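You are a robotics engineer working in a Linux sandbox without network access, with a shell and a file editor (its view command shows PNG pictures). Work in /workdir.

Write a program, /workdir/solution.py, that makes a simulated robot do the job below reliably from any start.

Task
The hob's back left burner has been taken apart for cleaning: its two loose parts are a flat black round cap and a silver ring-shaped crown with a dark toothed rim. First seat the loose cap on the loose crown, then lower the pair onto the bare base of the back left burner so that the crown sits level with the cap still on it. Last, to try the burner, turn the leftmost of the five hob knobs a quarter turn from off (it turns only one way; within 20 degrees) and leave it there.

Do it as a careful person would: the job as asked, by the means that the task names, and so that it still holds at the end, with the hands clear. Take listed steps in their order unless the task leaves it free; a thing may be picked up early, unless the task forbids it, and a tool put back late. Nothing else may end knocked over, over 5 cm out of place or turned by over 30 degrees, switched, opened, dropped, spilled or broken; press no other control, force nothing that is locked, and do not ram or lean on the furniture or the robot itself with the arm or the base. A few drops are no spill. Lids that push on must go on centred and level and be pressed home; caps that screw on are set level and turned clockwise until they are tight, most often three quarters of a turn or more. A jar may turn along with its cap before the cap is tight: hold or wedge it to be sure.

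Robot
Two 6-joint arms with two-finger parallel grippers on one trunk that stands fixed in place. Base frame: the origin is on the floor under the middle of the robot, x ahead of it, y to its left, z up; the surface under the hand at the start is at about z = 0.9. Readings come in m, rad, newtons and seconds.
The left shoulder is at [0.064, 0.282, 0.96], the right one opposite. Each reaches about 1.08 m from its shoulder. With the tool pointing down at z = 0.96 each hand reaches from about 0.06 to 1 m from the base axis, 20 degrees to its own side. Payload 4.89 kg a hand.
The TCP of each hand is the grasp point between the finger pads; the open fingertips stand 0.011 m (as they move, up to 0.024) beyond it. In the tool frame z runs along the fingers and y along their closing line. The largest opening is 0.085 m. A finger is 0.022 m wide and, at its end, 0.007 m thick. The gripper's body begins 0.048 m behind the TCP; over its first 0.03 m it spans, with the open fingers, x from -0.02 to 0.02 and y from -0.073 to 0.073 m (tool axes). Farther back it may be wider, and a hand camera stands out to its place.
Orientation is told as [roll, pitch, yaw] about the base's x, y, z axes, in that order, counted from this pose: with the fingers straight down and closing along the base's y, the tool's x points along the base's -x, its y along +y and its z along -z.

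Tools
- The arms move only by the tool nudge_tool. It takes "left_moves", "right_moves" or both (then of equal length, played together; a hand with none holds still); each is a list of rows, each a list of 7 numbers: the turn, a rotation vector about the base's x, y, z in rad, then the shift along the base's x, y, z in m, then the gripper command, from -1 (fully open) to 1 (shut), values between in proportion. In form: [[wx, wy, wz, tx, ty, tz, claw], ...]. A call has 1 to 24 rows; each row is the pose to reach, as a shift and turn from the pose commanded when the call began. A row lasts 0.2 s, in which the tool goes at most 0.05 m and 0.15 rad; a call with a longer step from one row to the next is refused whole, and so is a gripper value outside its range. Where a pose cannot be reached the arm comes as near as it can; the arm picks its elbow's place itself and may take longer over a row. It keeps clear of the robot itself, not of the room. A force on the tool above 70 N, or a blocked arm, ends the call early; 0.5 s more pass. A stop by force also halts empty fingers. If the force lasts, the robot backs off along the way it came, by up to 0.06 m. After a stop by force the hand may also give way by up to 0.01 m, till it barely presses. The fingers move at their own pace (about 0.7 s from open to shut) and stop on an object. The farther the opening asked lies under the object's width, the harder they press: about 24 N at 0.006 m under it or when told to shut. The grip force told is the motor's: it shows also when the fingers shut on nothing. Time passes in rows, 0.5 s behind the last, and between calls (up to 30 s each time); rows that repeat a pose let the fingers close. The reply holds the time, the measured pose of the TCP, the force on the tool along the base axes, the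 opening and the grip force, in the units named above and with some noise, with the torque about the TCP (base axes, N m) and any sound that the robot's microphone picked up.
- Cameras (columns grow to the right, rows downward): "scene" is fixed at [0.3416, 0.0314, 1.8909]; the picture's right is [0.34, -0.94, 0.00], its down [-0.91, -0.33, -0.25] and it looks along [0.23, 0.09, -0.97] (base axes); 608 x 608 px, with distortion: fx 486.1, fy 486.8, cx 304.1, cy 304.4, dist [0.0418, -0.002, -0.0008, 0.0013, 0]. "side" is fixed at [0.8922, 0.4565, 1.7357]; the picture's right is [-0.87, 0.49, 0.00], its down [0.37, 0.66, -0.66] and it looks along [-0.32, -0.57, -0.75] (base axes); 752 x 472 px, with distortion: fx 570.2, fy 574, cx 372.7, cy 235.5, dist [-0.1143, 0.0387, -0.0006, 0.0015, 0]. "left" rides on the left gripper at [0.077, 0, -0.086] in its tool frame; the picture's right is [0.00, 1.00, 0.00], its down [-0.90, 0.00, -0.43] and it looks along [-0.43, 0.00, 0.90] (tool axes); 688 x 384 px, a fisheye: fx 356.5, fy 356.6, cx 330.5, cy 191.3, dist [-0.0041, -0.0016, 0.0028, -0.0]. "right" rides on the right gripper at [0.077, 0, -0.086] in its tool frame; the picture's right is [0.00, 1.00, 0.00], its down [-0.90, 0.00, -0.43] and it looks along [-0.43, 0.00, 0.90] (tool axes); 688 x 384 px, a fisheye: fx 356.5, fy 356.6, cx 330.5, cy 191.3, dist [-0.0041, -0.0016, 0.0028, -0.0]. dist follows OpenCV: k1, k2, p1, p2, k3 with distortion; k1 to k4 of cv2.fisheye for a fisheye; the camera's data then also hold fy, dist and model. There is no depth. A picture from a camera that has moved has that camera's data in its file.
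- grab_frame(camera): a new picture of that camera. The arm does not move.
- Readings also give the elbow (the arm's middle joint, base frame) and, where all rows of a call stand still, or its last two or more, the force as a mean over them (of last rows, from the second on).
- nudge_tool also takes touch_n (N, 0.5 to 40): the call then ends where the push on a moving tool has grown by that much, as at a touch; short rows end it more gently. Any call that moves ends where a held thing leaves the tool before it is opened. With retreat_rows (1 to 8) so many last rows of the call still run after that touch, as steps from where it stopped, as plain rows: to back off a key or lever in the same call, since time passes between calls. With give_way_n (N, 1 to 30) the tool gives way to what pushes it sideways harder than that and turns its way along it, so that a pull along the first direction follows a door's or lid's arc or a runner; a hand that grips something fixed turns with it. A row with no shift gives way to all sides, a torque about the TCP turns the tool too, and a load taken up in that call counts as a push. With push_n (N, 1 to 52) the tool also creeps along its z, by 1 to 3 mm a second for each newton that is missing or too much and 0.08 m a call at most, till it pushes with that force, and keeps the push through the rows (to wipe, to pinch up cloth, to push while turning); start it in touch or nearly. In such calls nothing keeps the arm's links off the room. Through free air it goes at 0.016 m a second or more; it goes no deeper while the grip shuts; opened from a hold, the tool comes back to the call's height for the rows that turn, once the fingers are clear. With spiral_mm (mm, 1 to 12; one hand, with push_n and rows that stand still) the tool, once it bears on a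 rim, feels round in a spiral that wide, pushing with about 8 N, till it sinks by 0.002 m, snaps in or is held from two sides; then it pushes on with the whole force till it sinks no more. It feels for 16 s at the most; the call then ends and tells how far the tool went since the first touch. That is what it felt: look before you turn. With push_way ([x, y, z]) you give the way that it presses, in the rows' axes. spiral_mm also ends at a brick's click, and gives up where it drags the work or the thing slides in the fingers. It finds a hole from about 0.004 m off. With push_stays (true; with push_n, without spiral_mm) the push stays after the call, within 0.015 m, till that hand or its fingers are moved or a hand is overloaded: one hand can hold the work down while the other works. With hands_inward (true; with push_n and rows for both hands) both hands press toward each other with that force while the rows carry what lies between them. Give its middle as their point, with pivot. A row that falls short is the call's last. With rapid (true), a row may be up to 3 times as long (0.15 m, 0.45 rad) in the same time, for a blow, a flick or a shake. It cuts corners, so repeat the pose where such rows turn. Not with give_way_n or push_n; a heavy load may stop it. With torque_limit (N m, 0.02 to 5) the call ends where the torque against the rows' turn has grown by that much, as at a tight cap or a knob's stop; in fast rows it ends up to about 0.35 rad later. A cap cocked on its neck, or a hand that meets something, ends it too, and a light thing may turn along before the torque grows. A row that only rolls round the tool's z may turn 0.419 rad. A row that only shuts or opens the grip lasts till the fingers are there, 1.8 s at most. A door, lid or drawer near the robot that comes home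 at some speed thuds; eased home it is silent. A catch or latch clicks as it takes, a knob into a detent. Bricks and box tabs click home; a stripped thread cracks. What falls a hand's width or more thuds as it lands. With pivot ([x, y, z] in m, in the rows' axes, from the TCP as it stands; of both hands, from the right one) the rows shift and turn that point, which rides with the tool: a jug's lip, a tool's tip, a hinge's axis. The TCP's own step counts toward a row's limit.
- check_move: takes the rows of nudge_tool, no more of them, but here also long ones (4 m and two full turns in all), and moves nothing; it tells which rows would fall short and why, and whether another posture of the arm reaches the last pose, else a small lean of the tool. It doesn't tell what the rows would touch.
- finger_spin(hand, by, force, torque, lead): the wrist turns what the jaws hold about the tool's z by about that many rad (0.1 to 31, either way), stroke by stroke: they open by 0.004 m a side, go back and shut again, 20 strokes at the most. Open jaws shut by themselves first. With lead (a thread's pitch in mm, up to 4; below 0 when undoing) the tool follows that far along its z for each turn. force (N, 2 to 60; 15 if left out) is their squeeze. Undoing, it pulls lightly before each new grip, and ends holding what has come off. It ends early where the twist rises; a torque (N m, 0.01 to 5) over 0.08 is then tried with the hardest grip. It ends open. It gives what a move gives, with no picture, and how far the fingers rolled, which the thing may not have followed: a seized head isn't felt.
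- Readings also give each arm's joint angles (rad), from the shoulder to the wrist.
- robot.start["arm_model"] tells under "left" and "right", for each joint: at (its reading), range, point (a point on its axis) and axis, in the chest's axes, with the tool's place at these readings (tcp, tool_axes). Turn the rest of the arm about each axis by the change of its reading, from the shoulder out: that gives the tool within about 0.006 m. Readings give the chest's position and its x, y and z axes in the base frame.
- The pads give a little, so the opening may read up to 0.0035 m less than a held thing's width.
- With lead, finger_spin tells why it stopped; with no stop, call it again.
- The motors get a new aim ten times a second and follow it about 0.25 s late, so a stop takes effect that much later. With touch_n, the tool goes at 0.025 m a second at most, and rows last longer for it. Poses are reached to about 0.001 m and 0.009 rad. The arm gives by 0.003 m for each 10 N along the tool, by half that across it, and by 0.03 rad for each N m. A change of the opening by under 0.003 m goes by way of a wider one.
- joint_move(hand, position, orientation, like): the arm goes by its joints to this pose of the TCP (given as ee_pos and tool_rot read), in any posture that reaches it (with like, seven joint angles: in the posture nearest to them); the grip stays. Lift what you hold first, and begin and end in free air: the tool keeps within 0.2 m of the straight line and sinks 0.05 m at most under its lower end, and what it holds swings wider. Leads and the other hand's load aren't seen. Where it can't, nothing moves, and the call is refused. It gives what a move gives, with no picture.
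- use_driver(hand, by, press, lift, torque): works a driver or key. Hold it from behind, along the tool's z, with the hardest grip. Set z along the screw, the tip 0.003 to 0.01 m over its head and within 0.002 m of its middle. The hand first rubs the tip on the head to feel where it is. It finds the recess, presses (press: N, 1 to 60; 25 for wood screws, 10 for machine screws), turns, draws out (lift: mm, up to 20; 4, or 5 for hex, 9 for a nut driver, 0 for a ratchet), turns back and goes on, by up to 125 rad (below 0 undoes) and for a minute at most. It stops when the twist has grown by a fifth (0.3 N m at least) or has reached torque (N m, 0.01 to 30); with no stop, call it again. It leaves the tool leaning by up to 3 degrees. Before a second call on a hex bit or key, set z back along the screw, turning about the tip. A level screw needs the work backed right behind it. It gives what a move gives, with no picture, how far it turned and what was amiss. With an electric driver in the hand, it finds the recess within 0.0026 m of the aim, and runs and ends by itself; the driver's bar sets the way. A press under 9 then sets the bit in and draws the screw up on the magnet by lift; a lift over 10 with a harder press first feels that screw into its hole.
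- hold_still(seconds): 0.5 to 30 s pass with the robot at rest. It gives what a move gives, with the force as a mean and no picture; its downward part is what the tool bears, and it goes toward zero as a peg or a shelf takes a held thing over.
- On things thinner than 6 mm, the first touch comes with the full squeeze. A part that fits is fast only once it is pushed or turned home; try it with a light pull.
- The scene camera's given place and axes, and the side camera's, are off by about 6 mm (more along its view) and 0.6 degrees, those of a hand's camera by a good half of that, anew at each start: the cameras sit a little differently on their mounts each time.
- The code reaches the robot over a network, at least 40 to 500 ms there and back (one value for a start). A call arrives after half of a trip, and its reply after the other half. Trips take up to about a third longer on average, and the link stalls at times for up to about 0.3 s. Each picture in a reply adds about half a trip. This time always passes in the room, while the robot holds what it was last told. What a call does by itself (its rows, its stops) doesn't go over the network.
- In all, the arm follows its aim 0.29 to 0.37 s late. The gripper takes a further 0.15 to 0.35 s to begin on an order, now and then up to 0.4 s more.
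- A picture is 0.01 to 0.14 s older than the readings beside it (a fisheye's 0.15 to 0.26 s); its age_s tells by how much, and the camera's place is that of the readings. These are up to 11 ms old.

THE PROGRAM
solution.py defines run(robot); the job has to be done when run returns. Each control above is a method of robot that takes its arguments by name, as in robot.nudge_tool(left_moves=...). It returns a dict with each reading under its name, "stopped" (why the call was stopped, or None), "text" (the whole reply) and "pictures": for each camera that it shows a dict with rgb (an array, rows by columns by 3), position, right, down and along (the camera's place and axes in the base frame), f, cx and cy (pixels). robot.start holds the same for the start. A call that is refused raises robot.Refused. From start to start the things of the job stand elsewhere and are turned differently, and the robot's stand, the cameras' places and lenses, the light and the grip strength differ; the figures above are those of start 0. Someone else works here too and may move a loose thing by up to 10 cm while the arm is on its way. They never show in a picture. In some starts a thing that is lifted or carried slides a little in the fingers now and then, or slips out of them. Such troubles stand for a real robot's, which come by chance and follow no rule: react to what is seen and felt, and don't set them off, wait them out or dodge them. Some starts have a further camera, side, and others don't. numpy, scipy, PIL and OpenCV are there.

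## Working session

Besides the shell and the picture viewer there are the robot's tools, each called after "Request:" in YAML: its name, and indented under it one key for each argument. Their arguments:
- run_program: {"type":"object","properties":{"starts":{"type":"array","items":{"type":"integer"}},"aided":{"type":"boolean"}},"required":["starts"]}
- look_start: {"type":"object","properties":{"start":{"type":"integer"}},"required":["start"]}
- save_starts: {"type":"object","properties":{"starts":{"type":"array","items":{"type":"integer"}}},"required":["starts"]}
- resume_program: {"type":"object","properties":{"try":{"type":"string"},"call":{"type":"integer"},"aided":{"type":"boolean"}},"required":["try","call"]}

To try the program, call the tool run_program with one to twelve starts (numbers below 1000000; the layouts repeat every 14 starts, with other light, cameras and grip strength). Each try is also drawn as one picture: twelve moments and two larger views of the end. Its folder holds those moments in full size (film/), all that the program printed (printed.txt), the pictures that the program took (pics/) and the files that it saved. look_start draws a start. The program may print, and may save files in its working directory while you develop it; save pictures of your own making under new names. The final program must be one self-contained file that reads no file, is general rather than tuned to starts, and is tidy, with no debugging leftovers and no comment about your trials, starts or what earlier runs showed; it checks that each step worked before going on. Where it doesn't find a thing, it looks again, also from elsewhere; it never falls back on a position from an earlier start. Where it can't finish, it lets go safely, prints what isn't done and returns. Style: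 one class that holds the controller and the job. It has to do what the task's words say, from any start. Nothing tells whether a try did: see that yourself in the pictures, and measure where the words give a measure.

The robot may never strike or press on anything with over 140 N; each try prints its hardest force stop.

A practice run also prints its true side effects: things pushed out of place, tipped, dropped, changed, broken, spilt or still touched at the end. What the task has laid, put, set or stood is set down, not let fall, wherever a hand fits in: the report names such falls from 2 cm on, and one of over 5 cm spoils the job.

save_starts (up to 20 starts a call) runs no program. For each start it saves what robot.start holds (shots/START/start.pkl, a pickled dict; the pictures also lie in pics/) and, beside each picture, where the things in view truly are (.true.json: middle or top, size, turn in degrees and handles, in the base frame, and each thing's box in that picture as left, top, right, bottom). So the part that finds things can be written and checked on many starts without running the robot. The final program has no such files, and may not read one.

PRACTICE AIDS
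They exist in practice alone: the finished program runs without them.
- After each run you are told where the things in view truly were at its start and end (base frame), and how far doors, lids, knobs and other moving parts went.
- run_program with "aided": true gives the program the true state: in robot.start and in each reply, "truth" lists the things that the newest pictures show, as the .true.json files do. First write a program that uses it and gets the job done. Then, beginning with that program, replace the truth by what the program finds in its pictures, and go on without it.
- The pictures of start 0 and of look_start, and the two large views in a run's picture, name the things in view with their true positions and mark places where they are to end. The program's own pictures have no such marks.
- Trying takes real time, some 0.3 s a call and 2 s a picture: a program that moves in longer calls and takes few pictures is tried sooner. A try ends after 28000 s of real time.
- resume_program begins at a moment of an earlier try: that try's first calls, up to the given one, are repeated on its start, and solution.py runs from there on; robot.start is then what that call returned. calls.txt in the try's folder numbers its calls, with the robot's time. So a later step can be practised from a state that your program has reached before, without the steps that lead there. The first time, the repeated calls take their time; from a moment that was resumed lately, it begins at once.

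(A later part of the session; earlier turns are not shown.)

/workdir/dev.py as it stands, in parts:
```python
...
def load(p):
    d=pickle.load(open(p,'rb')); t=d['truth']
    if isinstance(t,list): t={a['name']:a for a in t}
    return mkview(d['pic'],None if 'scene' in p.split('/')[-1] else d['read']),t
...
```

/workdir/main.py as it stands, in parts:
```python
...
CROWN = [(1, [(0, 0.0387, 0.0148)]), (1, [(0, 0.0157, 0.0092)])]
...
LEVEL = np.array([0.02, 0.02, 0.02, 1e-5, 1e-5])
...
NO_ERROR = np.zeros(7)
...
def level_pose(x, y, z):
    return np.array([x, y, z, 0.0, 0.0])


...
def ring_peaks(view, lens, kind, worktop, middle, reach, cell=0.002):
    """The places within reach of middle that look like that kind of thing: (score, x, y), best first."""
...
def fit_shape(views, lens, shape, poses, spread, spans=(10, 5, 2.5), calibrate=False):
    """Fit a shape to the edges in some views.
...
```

```bash
cd /workdir; ls; wc -l main.py; cat main.py
```

```text
dev.py
geo.py
lib_head.py
main.py
my
pics
runs
sheet.py
shots
solution.py
start0
summ.py
t1.py
vis0.py
322 main.py
"""Put the hob's back left burner together again and turn its knob a quarter turn.

The left hand does the work and measures with its own camera. All the parts are round, so each
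is found as a pattern of rings in a plan view and then measured by fitting circles to its edges.

A part's pose is [x, y, z, rx, ry]: the middle of its underside and its tilt (a rotation vector).
Lengths are in metres and angles in radians.
"""
import cv2
import numpy as np
from scipy.ndimage import gaussian_filter1d, map_coordinates, maximum_filter
from scipy.optimize import least_squares
from scipy.spatial.transform import Rotation

UP = np.array([0.0, 0.0, 1.0])
MAX_OPENING = 0.085
FINGER_HALF_WIDTH = 0.011
TOUCH_N = 4.0

CAP_RISE = 0.0133       # the seated cap's underside over the crown's
BASE_RISE = 0.017       # the burner base's top over the worktop
KNOB_TOP = 0.031        # the top of a knob's bar over the worktop

# A shape is a list of outlines. An outline is (sign, circles): the hull of its circles, darker
# inside than outside for sign 1. A circle is (which pose it belongs to, radius, height).
CAP = [(1, [(0, 0.0374, 0.0031), (0, 0.0374, 0.0065)])]
CROWN = [(1, [(0, 0.0387, 0.0148)]), (1, [(0, 0.0157, 0.0092)])]
PAIR = [(1, [(0, 0.0387, 0.0148), (0, 0.0374, 0.0065 + CAP_RISE)])]
CAP_OVER_CROWN = [(1, [(0, 0.0387, 0.0148), (1, 0.0374, 0.0031), (1, 0.0374, 0.0065)])]
BASE = [(-1, [(0, 0.0147, 0.0), (0, 0.0147, 0.0047)])]
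KNOB = [(1, [(0, 0.0153, 0.0087), (0, 0.0153, 0.0149)])]

# Ring patterns: (height over the worktop, pairs of a darker and a lighter radius).
RINGS = {
    "cap": (0.007, [(0.033, 0.043)]),
    "crown": (0.013, [(0.034, 0.044), (0.034, 0.021)]),
    "base": (0.019, [(0.026, 0.008), (0.026, 0.050)]),
    "knob": (0.015, [(0.011, 0.024)]),
}

# How far a fit may be expected to move each of a pose's five numbers.
FREE = np.array([0.02, 0.02, 0.02, 0.3, 0.3])
LEVEL = np.array([0.02, 0.02, 0.02, 1e-5, 1e-5])
RESTING = np.array([0.02, 0.02, 1e-6, 1e-5, 1e-5])
# The same for the hand camera's error: its shift, its turn, and the edges' bias in pixels.
LENS_SPREAD = np.array([0.004, 0.004, 0.004, 0.007, 0.007, 0.007, 0.3])
NO_ERROR = np.zeros(7)


# ---------------------------------------------------------------- geometry

def attitude(heading, lean=0.0):
    """The hand's turn from straight down; with a lean its fingers point forward."""
    return Rotation.from_euler("xyz", [0.0, -lean, heading])


def ahead(heading):
    return np.array([np.cos(heading), np.sin(heading), 0.0])


def wrapped(angle):
    return (angle + np.pi) % (2 * np.pi) - np.pi


def level_pose(x, y, z):
    return np.array([x, y, z, 0.0, 0.0])


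def tilt_of(pose):
    return Rotation.from_rotvec([pose[3], pose[4], 0.0])


def pose_from(point, normal):
    angle = np.arccos(np.clip(normal[2], -1, 1))
    return np.r_[point, np.array([-normal[1], normal[0]]) / np.sinc(angle / np.pi)]


def apart(a, b):
    return float(np.hypot(a[0] - b[0], a[1] - b[1]))


def finger_reach(opening):
    """How far the fingertips stand beyond the TCP: they swing out on links as they shut."""
    return np.sqrt(0.0571 ** 2 - (opening / 2 - 0.0049) ** 2) - 0.032


def rests_on(part, seat):
    """Whether a part lies as it does when it has sunk into a seat of that pose."""
    return (apart(part, seat) < 0.0025 and abs(part[2] - seat[2]) < 0.0014
            and np.linalg.norm(part[3:] - seat[3:]) < 0.04)


def cap_seat(crown):
    return np.r_[crown[:3] + tilt_of(crown).apply(CAP_RISE * UP), crown[3:]]


# ---------------------------------------------------------------- cameras

def camera_pose(view, lens):
    """A camera's place and axes (as rows), corrected for how it sits on its mount."""
    axes = np.array([view["right"], view["down"], view["along"]], float)
    eye = np.array(view["position"], float)
    if "tcp" not in view:
        return eye, axes
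    return eye + lens[:3] @ axes, Rotation.from_rotvec(lens[3:6]).as_matrix() @ axes


def project(view, lens, points):
    eye, axes = camera_pose(view, lens)
    x, y, z = np.moveaxis((points - eye) @ axes.T, -1, 0)
    k = np.r_[view.get("dist", []), np.zeros(5)]
    if view.get("model") == "fisheye":
        r = np.hypot(x, y) + 1e-12
        t = np.arctan2(r, z)
        scale = t * np.polyval([k[3], k[2], k[1], k[0], 1], t * t) / r
        u, v = x * scale, y * scale
    else:
        x, y = x / np.maximum(z, 1e-3), y / np.maximum(z, 1e-3)
        r2 = x * x + y * y
        scale = np.polyval([k[4], k[1], k[0], 1], np.minimum(r2, 1.5))
        u = x * scale + 2 * k[2] * x * y + k[3] * (r2 + 2 * x * x)
        v = y * scale + 2 * k[3] * x * y + k[2] * (r2 + 2 * y * y)
    return np.stack([view["cx"] + view["f"] * u, view["cy"] + view.get("fy", view["f"]) * v], -1)


def fisheye_rays(view, pixels):
    """Unit rays, in the camera's axes, through pixels of a hand camera."""
    xy = (pixels - [view["cx"], view["cy"]]) / [view["f"], view["fy"]]
    r = np.linalg.norm(xy, axis=1) + 1e-12
    t = r
    for _ in range(5):
        t = r / np.polyval([*view["dist"][3::-1], 1], t * t)
    return np.c_[xy * (np.sin(t) / r)[:, None], np.cos(t)]


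def in_sight(view, lens, points):
    """Which points lie in the picture and not behind the camera's own fingers."""
    pixels = project(view, lens, points)
    rows, columns = view["gray"].shape
    seen = np.all((pixels > 4) & (pixels < [columns - 5, rows - 5]), -1)
    if "tcp" not in view:
        return seen
    to_hand = view["turn"].as_matrix()
    eye = (camera_pose(view, lens)[0] - view["tcp"]) @ to_hand
    ray = (points - view["tcp"]) @ to_hand - eye
    forward = np.maximum(ray[..., 0], 1e-6)
    for x in (-FINGER_HALF_WIDTH - 0.002, 0.0, FINGER_HALF_WIDTH + 0.002):
        share = (x - eye[0]) / forward
        y, z = eye[1] + share * ray[..., 1], eye[2] + share * ray[..., 2]
        seen &= ~((share < 1.15) & (abs(y) > view["opening"] / 2 - 0.003)
                  & (z > -finger_reach(view["opening"]) - 0.003))
    return seen


def brightness(view, pixels):
    return map_coordinates(view["gray"], [pixels[..., 1], pixels[..., 0]], order=1, mode="nearest")


# ---------------------------------------------------------------- finding and measuring

def ring_peaks(view, lens, kind, worktop, middle, reach, cell=0.002):
    """The places within reach of middle that look like that kind of thing: (score, x, y), best first."""
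    height, pairs = RINGS[kind]
    margin = int(max(map(max, pairs)) / cell) + 1
    size = 2 * int(reach / cell) + 1
    steps = (np.arange(size + 2 * margin) - size // 2 - margin) * cell
    x, y = np.meshgrid(middle[0] + steps, middle[1] + steps, indexing="ij")
    points = np.stack([x, y, np.full_like(x, worktop + height)], -1)
    plan = cv2.GaussianBlur(np.log(brightness(view, project(view, lens, points))), (0, 0), 0.7)
    plan[~in_sight(view, lens, points)] = np.nan

    def ring(radius):
        angles = np.arange(24) * np.pi / 12
        corners = margin + np.rint(radius / cell * np.c_[np.cos(angles), np.sin(angles)]).astype(int)
        return np.array([plan[i:i + size, j:j + size] for i, j in corners])

    def contrast(dark, light):
        return np.nan_to_num(np.clip(ring(light) - ring(dark), -0.5, 0.5)).mean(0) / 0.5

    score = np.min([contrast(*pair) for pair in pairs], 0)
    if kind == "cap":
        rim = ring(0.030)
        for radius in (0.006, 0.020):
            score -= np.nan_to_num(np.minimum(abs(ring(radius) - rim), 0.8), nan=0.3).mean(0) / 2
    smooth = cv2.GaussianBlur(score, (0, 0), 1.2)
    peaks = np.argwhere((smooth == maximum_filter(smooth, int(0.03 / cell))) & (score > 0.3))
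    found = [(score[i, j], x[margin + i, margin + j], y[margin + i, margin + j]) for i, j in peaks]
    return sorted(found, reverse=True)


def knob_row(peaks):
    """Five evenly spaced knobs among the peaks, leftmost first, or None."""
    if len(peaks) < 5:
        return None
    scores, places = np.array(peaks)[:40, 0], np.array(peaks)[:40, 1:]
    best, best_score = None, 0.0
    for first in places:
        for last in places:
            step = (last - first) / 4
            if not 0.05 < np.linalg.norm(step) < 0.085 or -step[1] < abs(step[0]):
                continue
            gaps = np.linalg.norm(first + np.arange(5)[:, None, None] * step - places, axis=2)
            nearest = gaps.argmin(1)
            score = scores[nearest].sum() + 2 * scores[nearest].min()
            if gaps.min(1).max() < 0.008 and score > best_score:
                best, best_score = places[nearest], score
    return best if best_score > 3.5 else None


def outline_points(view, lens, poses, circles, count):
    """Where an outline should show: pixel, outward normal, pixels per metre, circle, 3-D point.

    poses may have leading axes, to work out many guesses at once.
    """
    angles = np.arange(count) * 2 * np.pi / count
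    spokes = np.c_[np.cos(angles), np.sin(angles), np.zeros(count)]
    layers = []
    for part, radius, height in circles:
        pose = poses[..., part, :]
        flat = pose.reshape(-1, 5)
        axes = Rotation.from_rotvec(np.c_[flat[:, 3:], np.zeros(len(flat))]).as_matrix()
        axes = axes.reshape(*pose.shape[:-1], 3, 3).swapaxes(-1, -2)
        point = pose[..., None, :3] + (radius * spokes + height * UP) @ axes
        pixel = project(view, lens, point)
        tangent = np.roll(pixel, 1, -2) - np.roll(pixel, -1, -2)
        normal = tangent[..., ::-1] * [1, -1] / np.linalg.norm(tangent, axis=-1, keepdims=True)
        scale = ((project(view, lens, point + 1e-4 * spokes @ axes) - pixel) * normal).sum(-1, keepdims=True) / 1e-4
        layers.append(np.concatenate([pixel, normal * np.sign(scale), abs(scale), point], -1))
    layers = np.array(layers)
    outermost = (layers[..., :2] * layers[0, ..., 2:4]).sum(-1).argmax(0)
    hull = np.take_along_axis(layers, outermost[None, ..., None], 0)[0]
    return hull[..., :2], hull[..., 2:4], hull[..., 4], outermost, hull[..., 5:]


def best_guess(views, lens, shape, guesses, width=4.0):
    """Of many poses, the one whose outlines have the most contrast across them."""
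    score = np.zeros(len(guesses))
    for view in views:
        for sign, circles in shape:
            pixel, normal, _, _, point = outline_points(view, lens, guesses[:, None], circles, 32)
            step = np.log(brightness(view, pixel + width * normal) / brightness(view, pixel - width * normal))
            score += (np.clip(sign * step, -0.6, 0.6) * in_sight(view, lens, point)).mean(-1)
    return guesses[score.argmax()]


def trace_edge(view, lens, poses, outline, span):
    """The edge nearest to an outline, searched span pixels to each side."""
    sign, circles = outline
    pixel, normal, scale, circle, point = outline_points(view, lens, poses, circles, 90)
    offsets = np.arange(-span - 2, span + 2.1, 0.25)
    lines = pixel[:, None] + offsets[:, None] * normal[:, None]
    along = normal[:, None, ::-1] * [1, -1]
    profile = np.mean([brightness(view, lines + k * along) for k in (-1, 0, 1)], 0)
    slope = sign * gaussian_filter1d(profile, 2.5, order=1)
    strength = slope / gaussian_filter1d(profile, 6)
    crest = slope == maximum_filter(slope, (1, 3))
    index = (strength * crest)[:, 8:-8].argmax(1) + 8
    row = np.arange(len(index))
    before, at, after = (slope[row, index + k] for k in (-1, 0, 1))
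    offset = offsets[index] + 0.25 * np.clip(0.5 * (before - after) / (before - 2 * at + after - 1e-12), -1, 1)
    expected = in_sight(view, lens, point)
    keep = expected & crest[row, index] & (strength[row, index] > 0.015)
    return {"view": view, "sign": sign, "expected": expected.sum(), "scale": scale[keep],
            "circle": np.array(circles)[circle[keep]],
            "rays": fisheye_rays(view, (pixel + offset[:, None] * normal)[keep])}


def edge_errors(edge, lens, poses):
    """How far, in pixels, each traced point lies outside its circle."""
    eye, axes = camera_pose(edge["view"], lens)
    part, radius, height = edge["circle"].T
    part = part.astype(int)
    normal = Rotation.from_rotvec(np.c_[poses[:, 3:], np.zeros(len(poses))]).apply(UP)[part]
    centre = poses[part, :3] + height[:, None] * normal - eye
    rays = edge["rays"] @ axes
    hit = rays * ((centre * normal).sum(1) / (rays * normal).sum(1))[:, None]
    return (np.linalg.norm(hit - centre, axis=1) - radius) * edge["scale"] - edge["sign"] * lens[6]


def fit_shape(views, lens, shape, poses, spread, spans=(10, 5, 2.5), calibrate=False):
    """Fit a shape to the edges in some views.

    Returns its pose (or poses), the camera's error, and the share of the outline that was found
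    in place in the worst view.
    """
    first = np.array(poses, float)
    spread = np.r_[np.broadcast_to(spread, first.shape).ravel(), LENS_SPREAD if calibrate else []]

    def unpack(x):
        change = x * spread
        return ((first.ravel() + change[:first.size]).reshape(-1, 5),
                lens + change[first.size:] if calibrate else lens)

    x = np.zeros(len(spread))
    for span in spans:
        now, error = unpack(x)
        edges = [trace_edge(view, error, now, outline, span) for view in views for outline in shape]
        width = max(0.5, span / 5)

        def residuals(x):
            now, error = unpack(x)
            gaps = np.concatenate([edge_errors(edge, error, now) for edge in edges]) / width
            return np.r_[np.sign(gaps) * np.sqrt(np.log1p(gaps ** 2)), x]

        x = least_squares(residuals, x, max_nfev=25, ftol=1e-5).x
    now, error = unpack(x)
    shares = [(abs(edge_errors(edge, error, now)) < 1.2).sum() / max(edge["expected"], 45) for edge in edges]
    return now.reshape(first.shape), error, float(np.reshape(shares, (len(views), -1)).mean(1).min())


def pointer_direction(view, lens, knob):
    """The heading of the white line on a knob's bar, or None."""
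    angles = np.radians(np.arange(0, 360, 2))
    radii = np.linspace(0.005, 0.011, 7)
    spokes = np.c_[np.cos(angles), np.sin(angles), 0 * angles]
    points = knob[:3] + KNOB_TOP * UP + spokes[:, None] * radii[:, None]
    light = np.percentile(brightness(view, project(view, lens, points)), 25, axis=1)
    if light.max() < 2 * np.median(light):
        return None
    near_peak = abs(wrapped(angles - angles[light.argmax()])) < 0.5
    direction = (np.maximum(light - 0.6 * light.max(), 0) * near_peak) @ spokes
    return np.arctan2(direction[1], direction[0])
```

```bash
cd /workdir; cat dev.py; echo ------; cat t1.py; echo ------; cat lib_head.py; echo ------; cat sheet.py; ls runs runs/004_start0 runs/006_start0 runs/005_start0; nproc; free -g
```

```text
import pickle, numpy as np, cv2, glob
from main import *
def mkview(pic,read=None):
    v=dict(pic); v['gray']=pic['rgb'].astype(np.float32).mean(2)/255+0.02
    if read is not None:
        v['tcp']=np.array(read['left_ee_pos']); v['turn']=Rotation.from_euler('xyz',read['left_tool_rot']); v['opening']=read['left_opening']
    return v
def load(p):
    d=pickle.load(open(p,'rb')); t=d['truth']
    if isinstance(t,list): t={a['name']:a for a in t}
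    return mkview(d['pic'],None if 'scene' in p.split('/')[-1] else d['read']),t
np.set_printoptions(precision=2,suppress=True,linewidth=170)
------
from dev import *
import time
for s in [0,5,10,11,13]:
    L=lambda n: load(f'runs/005_start{s}/{n}.pkl')
    print('==',s)
    for n,kinds in [('overA',['cap','crown']),('overB',['knob','cap','crown']),('overC',['base','cap']),('scene',['knob','base','cap'])]:
        v,t=L(n); K=np.array(t['back left burner knob']['centre'])
        tru={'cap':t['medium burner cap']['centre'],'crown':t['medium burner crown']['centre'],'knob':K,'base':K+[.335,.079,0]}
        for k in kinds:
            t0=time.time(); p=ring_peaks(v,NO_ERROR,k,0.9,[0.6,0],0.45)
            if k=='knob':
                row=knob_row(p); print(n,k,None if row is None else (row[0]-K[:2])*1e3,np.array(p)[:9,0])
            else: print(n,k,[(round(float(a),2),round(apart((x,y),tru[k])*1e3)) for a,x,y in p[:4]],round(time.time()-t0,2))
------
import numpy as np, pickle, cv2
from scipy.spatial.transform import Rotation as Rot
class R:
    def __init__(s, robot):
        s.r=robot; s.last=robot.start; s.n=0
        s.p={h:np.array(robot.start[h+'_ee_pos'],float) for h in('left','right')}
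        s.q={h:Rot.from_euler('xyz',robot.start[h+'_tool_rot']) for h in('left','right')}
        s.g={'left':-1.,'right':-1.}
    def show(s,h,tag=''):
        L=s.last
        print(tag,'t',L['time'],L[h+'_ee_pos'],L[h+'_tool_rot'],'F',L[h+'_wrist_force'],'T',L[h+'_wrist_torque'],'op',L[h+'_opening'],L[h+'_gripper_force'],'stop',L['stopped'])
    def go(s,h,p=None,rpy=None,g=None,step=0.04,hold=0,tag='',astep=0.14,**kw):
        p=s.p[h] if p is None else np.array(p,float)
        q=s.q[h] if rpy is None else Rot.from_euler('xyz',rpy)
        if g is not None: s.g[h]=g
        d=p-s.p[h]; w=(q*s.q[h].inv()).as_rotvec()
        n=max(1,int(np.ceil(max(np.linalg.norm(d)/step,np.linalg.norm(w)/astep))))
        fr=[(i+1)/n for i in range(n)]+[1]*hold
        done=0
        while fr:
            c,fr=fr[:24],fr[24:]
            rows=[list(w*(f-done))+list(d*(f-done))+[s.g[h]] for f in c]
            s.last=s.r.nudge_tool(**{h+'_moves':[[float(x) for x in r] for r in rows]},**kw)
            done=c[-1]
            if s.last['stopped']: break
        if s.last['stopped']:
            s.p[h]=np.array(s.last[h+'_ee_pos']); s.q[h]=Rot.from_euler('xyz',s.last[h+'_tool_rot'])
        else: s.p[h]=p; s.q[h]=q
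        s.show(h,tag)
        return s.last
    def pic(s,cam,name):
        o=s.r.grab_frame(camera=cam)
        p=o['pictures'][cam]
        pickle.dump({'pic':p,'truth':o.get('truth'),'read':{k:v for k,v in s.last.items() if k not in('pictures','truth')}},open(f'{name}.pkl','wb'))
        cv2.imwrite(f'{name}.png',p['rgb'][:,:,::-1])
        return p
def truth(robot):
    t=robot.start['truth']
    return t
def tr(r,name):
    o=r.r.grab_frame(camera='left')
    for t in o['truth']:
        if t['name']==name: return t
def ptr(r,tag=''):
    o=r.r.grab_frame(camera='left')
    cv2.imwrite(f'{r.n:02d}_{tag}.png',o['pictures']['left']['rgb'][:,:,::-1])
    pickle.dump({'pic':o['pictures']['left'],'truth':o.get('truth'),'read':{k:v for k,v in r.last.items() if k not in('pictures','truth')}},open(f'{r.n:02d}_{tag}.pkl','wb'))
    r.n+=1
    for t in o['truth']:
        if t['name'] in('medium burner cap','medium burner crown','back left burner knob'): print('    ',tag,t['name'],t['centre'],t.get('yaw'),t.get('tilt'),t.get('foot_top_z'),t.get('now'))
------
import sys
from PIL import Image
out,cols,scale=sys.argv[1],int(sys.argv[2]),float(sys.argv[3])
ims=[Image.open(f).convert('RGB') for f in sys.argv[4:]]
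ims=[i.resize((int(i.width*scale),int(i.height*scale)),Image.LANCZOS) for i in ims]
w=max(i.width for i in ims);h=max(i.height for i in ims)
W=Image.new('RGB',(w*cols,h*((len(ims)+cols-1)//cols)))
for k,i in enumerate(ims): W.paste(i,((k%cols)*w,(k//cols)*h))
W.save(out)
runs:
002_start0
003_start0
004_start0
005_start0
005_start10
005_start11
005_start13
005_start5
005_start9
006_start0
007_start0

runs/004_start0:
00_capdown.pkl
00_capdown.png
01_capshut.pkl
01_capshut.png
02_caplift.pkl
02_caplift.png
03_over.pkl
03_over.png
04_over.pkl
04_over.png
05_seat.pkl
05_seat.png
06_open.pkl
06_open.png
07_up.pkl
07_up.png
08_tilt.pkl
08_tilt.png
09_pairdown.pkl
09_pairdown.png
10_pairshut.pkl
10_pairshut.png
11_pairlift.pkl
11_pairlift.png
12_pairover.pkl
12_pairover.png
13_pairover.pkl
13_pairover.png
14_pairseat.pkl
14_pairseat.png
15_open.pkl
15_open.png
16_up.pkl
16_up.png
17_knob.pkl
17_knob.png
18_knobdown.pkl
18_knobdown.png
19_knobshut.pkl
19_knobshut.png
20_knobturn.pkl
20_knobturn.png
21_knobturn.pkl
21_knobturn.png
22_open.pkl
22_open.png
23_end.pkl
23_end.png
calls.txt
film
film.png
pics
printed.txt
solution.py

runs/005_start0:
base0.pkl
base1.pkl
base2.pkl
calls.txt
cap0.pkl
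cap1.pkl
cap2.pkl
cap3.pkl
cap4.pkl
crown0.pkl
crown1.pkl
crown2.pkl
crown3.pkl
crown4.pkl
crown5.pkl
film
film.png
knob0.pkl
knob1.pkl
knob2.pkl
overA.pkl
overB.pkl
overC.pkl
pics
printed.txt
scene.pkl
solution.py

runs/006_start0:
00_caplift.pkl
00_caplift.png
01_over.pkl
01_over.png
02_seat1_0.pkl
02_seat1_0.png
03_seat2_0.pkl
03_seat2_0.png
04_seat3_0.pkl
04_seat3_0.png
05_seat4_0.pkl
05_seat4_0.png
06_seat0_2.pkl
06_seat0_2.png
07_seat0_-3.pkl
07_seat0_-3.png
08_seat6_0.pkl
08_seat6_0.png
09_seat0_0.pkl
09_seat0_0.png
10_up.pkl
10_up.png
11_pairshut.pkl
11_pairshut.png
12_pairlift.pkl
12_pairlift.png
13_pairover.pkl
13_pairover.png
14_pseat-1_0.pkl
14_pseat-1_0.png
15_pseat-2_0.pkl
15_pseat-2_0.png
16_pseat-3_0.pkl
16_pseat-3_0.png
17_pseat-4_0.pkl
17_pseat-4_0.png
18_pseat2_0.pkl
18_pseat2_0.png
19_pseat3_0.pkl
19_pseat3_0.png
20_pseat0_2.pkl
20_pseat0_2.png
21_pseat0_3.pkl
21_pseat0_3.png
22_pseat0_-2.pkl
22_pseat0_-2.png
23_pseat0_-3.pkl
23_pseat0_-3.png
24_pseat0_5.pkl
24_pseat0_5.png
25_pseat0_0.pkl
25_pseat0_0.png
26_up.pkl
26_up.png
calls.txt
film
film.png
log.txt
pics
printed.txt
solution.py
2
               total        used        free      shared  buff/cache   available
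Mem:               3           0           3           0           0           3
Swap:              0           0           0
```

```bash
cd /workdir; sed -n '/^def run/,$p' runs/004_start0/solution.py; echo -------; sed -n '/^def run/,$p' runs/005_start0/solution.py; echo ------; sed -n '/^def run/,$p' runs/006_start0/solution.py
```

```text
def run(robot):
    r=R(robot)
    h='left'
    r.go('right',[0.35,-0.45,1.25])
    r.go(h,[0.47,0.02,1.1])
    r.go(h,[0.36,0.02,0.93])
    for i in range(4):
        r.last=robot.hold_still(seconds=0.5); r.show(h,'still')
    r.go(h,[0.36,0.02,0.90],touch_n=4,step=0.004,tag='touch open'); print(r.last['text'])
    r.last=robot.hold_still(seconds=0.5); r.show(h,'still')
    r.go(h,[0.36,0.02,0.93],g=-0.79,hold=3)
    r.go(h,[0.36,0.02,0.90],touch_n=4,step=0.002,tag='touch 76')
    r.last=robot.hold_still(seconds=0.5); r.show(h,'still')
    r.go(h,[0.36,0.02,1.0],g=-1,hold=1)
    c=tr(r,'medium burner cap')['centre']
    r.go(h,[c[0],c[1],0.97],hold=1)
    c=tr(r,'medium burner cap')['centre']
    r.go(h,[c[0],c[1],0.95],hold=1)
    r.go(h,[c[0],c[1],0.916],hold=2,step=0.01); ptr(r,'capdown')
    r.go(h,g=1,hold=3,tag='shut'); ptr(r,'capshut')
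    r.go(h,[c[0],c[1],0.945],hold=1,step=0.01); ptr(r,'caplift')
    k=tr(r,'medium burner crown') or {'centre':[0.45,0.1]}
    k=k['centre']
    r.go(h,[k[0],k[1],0.945],hold=2,step=0.02); ptr(r,'over')
    k=tr(r,'medium burner crown')['centre']
    r.go(h,[k[0],k[1],0.94],hold=2,step=0.02); ptr(r,'over')
    r.go(h,[k[0],k[1],0.92],step=0.001,touch_n=4,tag='seat'); ptr(r,'seat')
    r.last=robot.hold_still(seconds=0.5); r.show(h,'still')
    r.go(h,g=-1,hold=2,tag='open'); ptr(r,'open')
    r.go(h,[k[0],k[1],0.97],hold=2,step=0.02); ptr(r,'up')
    r.go(h,[k[0],k[1],0.96],[0,-0.5,0],hold=2,step=0.02); ptr(r,'tilt')
    r.go(h,[k[0]-0.004,k[1],0.921],hold=2,step=0.005,tag='down'); ptr(r,'pairdown')
    r.go(h,g=1,hold=3,tag='shut'); ptr(r,'pairshut')
    r.go(h,[k[0],k[1],0.97],hold=1,step=0.01); ptr(r,'pairlift')
    r.go(h,[0.9,0.026,0.97],hold=2,step=0.02); ptr(r,'pairover')
    r.go(h,[0.9,0.026,0.95],hold=2,step=0.02); ptr(r,'pairover')
    r.go(h,[0.9,0.026,0.93],step=0.001,touch_n=4,tag='seat'); ptr(r,'pairseat')
    r.go(h,g=-1,hold=2,tag='open'); ptr(r,'open')
    r.go(h,[0.88,0.026,0.99],hold=2,step=0.01); ptr(r,'up')
    r.go(h,[0.569,-0.02,1.03],[0,0,0],hold=2)
    r.go(h,[0.569,-0.02,1.03],[0,0,-1.6],astep=0.4)
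    r.go(h,[0.569,-0.053,0.99],[0,0,-3.14],g=-0.0+0.3,hold=2); ptr(r,'knob')
    r.go(h,[0.569,-0.053,0.94],step=0.01,hold=2); ptr(r,'knobdown')
    r.go(h,g=1,hold=3,tag='shut'); ptr(r,'knobshut')
    r.go(h,rpy=[0,0,-2.9],astep=0.05,hold=1,torque_limit=0.6); ptr(r,'knobturn'); print(r.last['text'])
    r.go(h,rpy=[0,0,-1.57],astep=0.1,hold=1,torque_limit=0.6); ptr(r,'knobturn'); print(r.last['text'])
    r.go(h,g=0.3,hold=2,tag='open'); ptr(r,'open')
    r.go(h,[0.569,-0.053,1.03],hold=1); ptr(r,'end')
-------
def run(robot):
    r=R(robot); h='left'
    T={}
    def upd(tt):
        for t in tt or []: T[t['name']]=t
    upd(robot.start['truth'])
    def snap(name,cam='left'):
        o=robot.grab_frame(camera=cam); upd(o.get('truth'))
        pickle.dump({'pic':o['pictures'][cam],'truth':dict(T),'read':{k:v for k,v in r.last.items() if k not in('pictures','truth')}},open(f'{name}.pkl','wb'))
    def view(P,yaw,pitch,d,name,back=0.0):
        q=Rot.from_euler('xyz',[0,pitch,yaw])
        p=np.array(P)+q.apply([0,0,d])-back*np.array([np.cos(yaw),np.sin(yaw),0])
        r.go(h,p,[0,pitch,yaw],hold=1); snap(name)
    r.go('right',[0.33,-0.48,1.25])
    r.go(h,[0.38,0.0,1.2],hold=1); snap('overA'); snap('scene','scene')
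    r.go(h,[0.52,-0.1,1.18],hold=1); snap('overB')
    r.go(h,[0.70,0.05,1.12],[0,-0.2,0],hold=1); snap('overC')
    K=np.array(T['back left burner knob']['centre']); B=np.array([K[0]+0.335,K[1]+0.079,0.917])
    view(B,0,-0.5,0.10,'base0',back=-0.02)
    view(B,-0.4,-0.5,0.07,'base1',back=-0.03)
    view(B,0,-0.65,0.07,'base2',back=-0.02)
    r.go(h,[0.7,0.05,1.05],[0,-0.2,0])
    view(K,0,0,0.08,'knob0',back=-0.03)
    view(K,-1.57,0,0.08,'knob1',back=-0.05)
    view(K,-3.14,0,0.08,'knob2',back=-0.05)
    r.go(h,[0.5,0.05,1.05],[0,0,-1.57],astep=0.14)
    C=lambda: np.array(T['medium burner crown']['centre'])
    view(C(),-1.57,0,0.14,'crown0')
    view(C(),-1.57,0,0.06,'crown1')
    view(C(),0,0,0.06,'crown2')
    view(C(),1.2,0,0.06,'crown3')
    view(C(),0,-0.5,0.06,'crown4')
    view(C(),0,0.3,0.06,'crown5')
    C=lambda: np.array(T['medium burner cap']['centre'])
    view(C(),0,0,0.14,'cap0')
    view(C(),0,0,0.06,'cap1')
    view(C(),-1.57,0,0.06,'cap2')
    view(C(),0,-0.5,0.06,'cap3')
    view(C(),0,0,0.035,'cap4')
------
def run(robot):
    with open('log.txt','w') as f, contextlib.redirect_stdout(f): work(robot)
def work(robot):
    r=R(robot); h='left'
    r.go('right',[0.36,-0.33,1.32])
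    r.go(h,[0.47,0.02,1.1])
    c=tr(r,'medium burner cap')['centre']
    r.go(h,[c[0],c[1],0.97],hold=1)
    c=tr(r,'medium burner cap')['centre']
    r.go(h,[c[0],c[1],0.916],hold=2,step=0.01)
    r.go(h,g=1,hold=3,tag='shut')
    r.go(h,[c[0],c[1],0.94],hold=1,step=0.01); ptr(r,'caplift')
    k=tr(r,'medium burner crown')['centre']
    r.go(h,[k[0],k[1],0.94],hold=2,step=0.02); ptr(r,'over')
    for dx,dy in [(1,0),(2,0),(3,0),(4,0),(0,2),(0,-3),(6,0),(0,0)]:
        k=tr(r,'medium burner crown')['centre']
        r.go(h,[k[0]+dx/1e3,k[1]+dy/1e3,0.937],hold=1,step=0.005)
        r.go(h,[k[0]+dx/1e3,k[1]+dy/1e3,0.925],step=0.001,touch_n=4,tag=f'CAP {dx} {dy}'); ptr(r,f'seat{dx}_{dy}')
        if (dx,dy)!=(0,0): r.go(h,r.p[h]+[0,0,0.007],step=0.005)
    r.go(h,g=-1,hold=2,tag='open')
    k=tr(r,'medium burner crown')['centre']
    r.go(h,[k[0],k[1],0.97],hold=2,step=0.02); ptr(r,'up')
    r.go(h,[k[0],k[1],0.96],[0,-0.5,0],hold=2,step=0.02)
    r.go(h,[k[0]-0.004,k[1],0.921],hold=2,step=0.005,tag='down')
    r.go(h,g=1,hold=3,tag='shut'); ptr(r,'pairshut')
    r.go(h,[k[0],k[1],0.965],hold=1,step=0.01); ptr(r,'pairlift')
    r.go(h,[0.9,0.026,0.965],hold=2,step=0.02); ptr(r,'pairover')
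    for dx,dy in [(-1,0),(-2,0),(-3,0),(-4,0),(2,0),(3,0),(0,2),(0,3),(0,-2),(0,-3),(0,5),(0,0)]:
        r.go(h,[0.9+dx/1e3,0.026+dy/1e3,0.95],hold=1,step=0.005)
        r.go(h,[0.9+dx/1e3,0.026+dy/1e3,0.932],step=0.001,touch_n=4,tag=f'PAIR {dx} {dy}'); ptr(r,f'pseat{dx}_{dy}')
        if (dx,dy)!=(0,0): r.go(h,r.p[h]+[0,0,0.007],step=0.005)
    r.go(h,g=-1,hold=2,tag='open')
    r.go(h,[0.88,0.026,0.99],hold=2,step=0.01); ptr(r,'up')
```

View /workdir/start0/pics/000_scene.png

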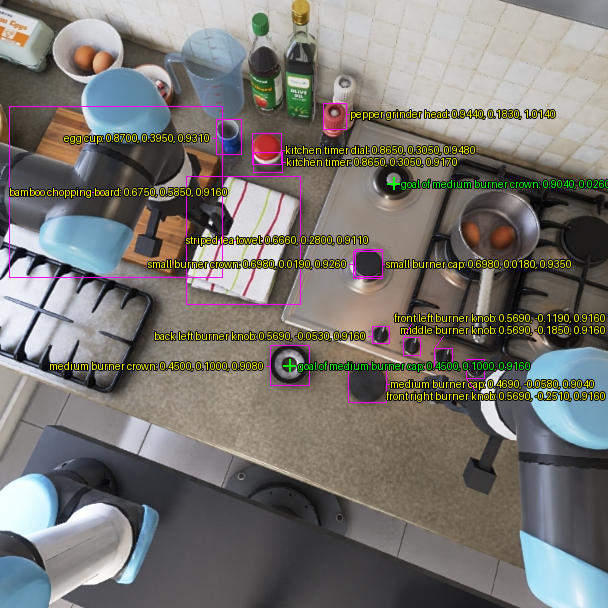

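```bash
cd /workdir; cat > t2.py <<'E'
from dev import *
import time
geo=pickle.load(open('my/geo.pkl','rb')); print(type(geo), geo if not isinstance(geo,dict) else {k:(v if np.size(v)<12 else '...') for k,v in geo.items()})
for s in [0,10,11,13]:
    L=lambda n: load(f'runs/005_start{s}/{n}.pkl')
    print('==',s)
    vs=[L(f'crown{i}') for i in range(6)]
    t=vs[-1][1]; c=np.array(t['medium burner crown']['centre']); print(c)
    views=[v for v,_ in vs]
    for sel in ([0,1,2,3,4,5],[1,2,4],[0,2,3,4],[0,1,3,4]):
        t0=time.time()
        p=ring_peaks(views[sel[0]],NO_ERROR,'crown',0.9,c[:2],0.06)[0]
        pose,lens,share=fit_shape([views[i] for i in sel],NO_ERROR,CROWN,level_pose(p[1],p[2],0.9),LEVEL,spans=(14,10,5,2.5),calibrate=True)
        print(sel,(pose[:3]-[c[0],c[1],0.9])*1e3,lens[:6]*1e3,lens[6].round(2),round(share,2),round(time.time()-t0,2))
E
python3 t2.py
```

```text
<class 'tuple'> ({0: array([ 0.  , -0.  ,  0.  ,  0.01,  0.  ,  0.  ]), 5: array([-0.  , -0.  ,  0.  , -0.01, -0.  , -0.  ]), 10: array([ 0.  , -0.  , -0.  , -0.  , -0.01,  0.  ]), 11: array([-0.  , -0.  , -0.  , -0.01, -0.  ,  0.  ]), 13: array([-0., -0.,  0.,  0., -0.,  0.])}, {(0, 'cap'): array([ 0.47, -0.06,  0.9 ]), (0, 'crown'): array([0.45, 0.1 , 0.9 ]), (0, 'base'): array([0.9 , 0.03, 0.9 ]), (0, 'knob'): array([ 0.57, -0.05,  0.9 ]), (5, 'cap'): array([ 0.52, -0.07,  0.9 ]), (5, 'crown'): array([0.44, 0.18, 0.9 ]), (5, 'base'): array([0.95, 0.08, 0.9 ]), (5, 'knob'): array([ 0.62, -0.  ,  0.9 ]), (10, 'cap'): array([ 0.4 , -0.18,  0.9 ]), (10, 'crown'): array([0.45, 0.05, 0.9 ]), (10, 'base'): array([ 0.9 , -0.02,  0.9 ]), (10, 'knob'): array([ 0.57, -0.1 ,  0.9 ]), (11, 'cap'): array([ 0.42, -0.12,  0.9 ]), (11, 'crown'): array([0.5, 0.1, 0.9]), (11, 'base'): array([0.95, 0.03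, 0.9 ]), (11, 'knob'): array([ 0.62, -0.05,  0.9 ]), (13, 'cap'): array([ 0.34, -0.13,  0.9 ]), (13, 'crown'): array([0.45, 0.05, 0.9 ]), (13, 'base'): array([ 0.9 , -0.02,  0.9 ]), (13, 'knob'): array([ 0.57, -0.1 ,  0.9 ])}, {'cap': [np.float64(0.03735674305634556), np.float64(0.003141474258048032), np.float64(0.0064538691035003065), 1], 'rim': [np.float64(0.03873272822515915), np.float64(0.01488714091175808), np.float64(0.014673581108835662), 1], 'hole': [np.float64(0.015655816332994524), np.float64(0.00914960907301441), np.float64(0.00914960907301441), 1], 'boss': [np.float64(0.014655483969623451), np.float64(0.016893218439343348), np.float64(0.021709035377383244), -1], 'disc': [np.float64(0.0347918347405246), np.float64(0.01720703637941572), np.float64(0.01720703637941572), 1], 'knob': [np.float64(0.015293407219456543), np.float64(0.008714746378891315), np.float64(0.014942794307984623), 1]})
== 0
[0.45 0.1  0.91]
[0, 1, 2, 3, 4, 5] [-0.69 -0.39 -0.33] [ 1.23 -3.97  5.11  8.76  2.29  3.2 ] -0.04 0.96 1.19
[1, 2, 4] [-0.71 -0.2  -0.36] [ 0.85 -4.38  5.03 10.49 -0.81 -1.09] -0.01 1.0 0.43
[0, 2, 3, 4] [-0.49 -0.54 -0.16] [ 0.15 -4.05  4.72 10.1  -2.82  0.21] 0.01 0.98 0.56
[0, 1, 3, 4] [-0.76 -0.37  0.19] [ 1.72 -3.57  4.39  8.06  5.35 -2.27] -0.01 0.99 0.61
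== 10
[0.45 0.05 0.91]
[0, 1, 2, 3, 4, 5] [-0.6  -0.16 -0.19] [ 0.7  -2.16 -2.63 -3.78 -8.07  3.62] -0.13 0.98 0.89
[1, 2, 4] [-0.61 -0.2  -0.31] [ 1.44 -2.97 -2.33  0.97 -3.13  2.53] -0.08 1.0 0.5
[0, 2, 3, 4] [-0.68 -0.06 -0.35] [ 1.19 -2.25 -2.59 -3.98 -5.63  2.88] -0.13 0.98 0.66
[0, 1, 3, 4] [-0.56 -0.08 -0.56] [  0.16  -2.41  -2.35  -3.65 -10.72   6.44] -0.11 0.98 0.74
== 11
[0.5  0.1  0.91]
[0, 1, 2, 3, 4, 5] [ 0.34 -0.37  0.13] [-2.6  -0.02 -3.5  -6.39 -3.02  7.31] -0.09 0.99 1.06
[1, 2, 4] [ 0.33 -0.42  0.22] [-2.05 -0.06 -3.7  -5.71  0.58  3.71] -0.01 1.0 0.48
[0, 2, 3, 4] [ 0.26 -0.26  0.15] [-1.79  0.1  -3.66 -7.25  1.08  3.39] -0.08 0.99 0.48
[0, 1, 3, 4] [ 0.38 -0.33 -0.1 ] [-2.62 -0.18 -3.29 -6.31 -3.09  6.1 ] -0.1 0.99 0.57
== 13
[0.45 0.05 0.91]
[0, 1, 2, 3, 4, 5] [-0.41  0.34  0.14] [-3.02 -3.25  1.7  -0.73 -3.11  0.64] -0.26 0.98 0.91
[1, 2, 4] [-0.46  0.34  0.15] [-2.77 -4.11  1.77  4.51 -1.49  0.74] -0.18 0.98 0.44
[0, 2, 3, 4] [-0.37  0.33  0.26] [-3.32 -3.07  1.57 -1.23 -4.73  2.4 ] -0.27 0.98 0.71
[0, 1, 3, 4] [-0.4   0.31  0.19] [-2.97 -3.27  1.57 -0.46 -2.94  0.65] -0.25 0.98 0.58
```

```bash
cd /workdir; python3 sheet.py my/s_a.png 3 0.6 runs/004_start0/{00_capdown,02_caplift,03_over,05_seat,07_up,08_tilt,09_pairdown,11_pairlift,12_pairover,14_pairseat,16_up,17_knob,18_knobdown,22_open,23_end}.png
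```

```text
(no output)
```

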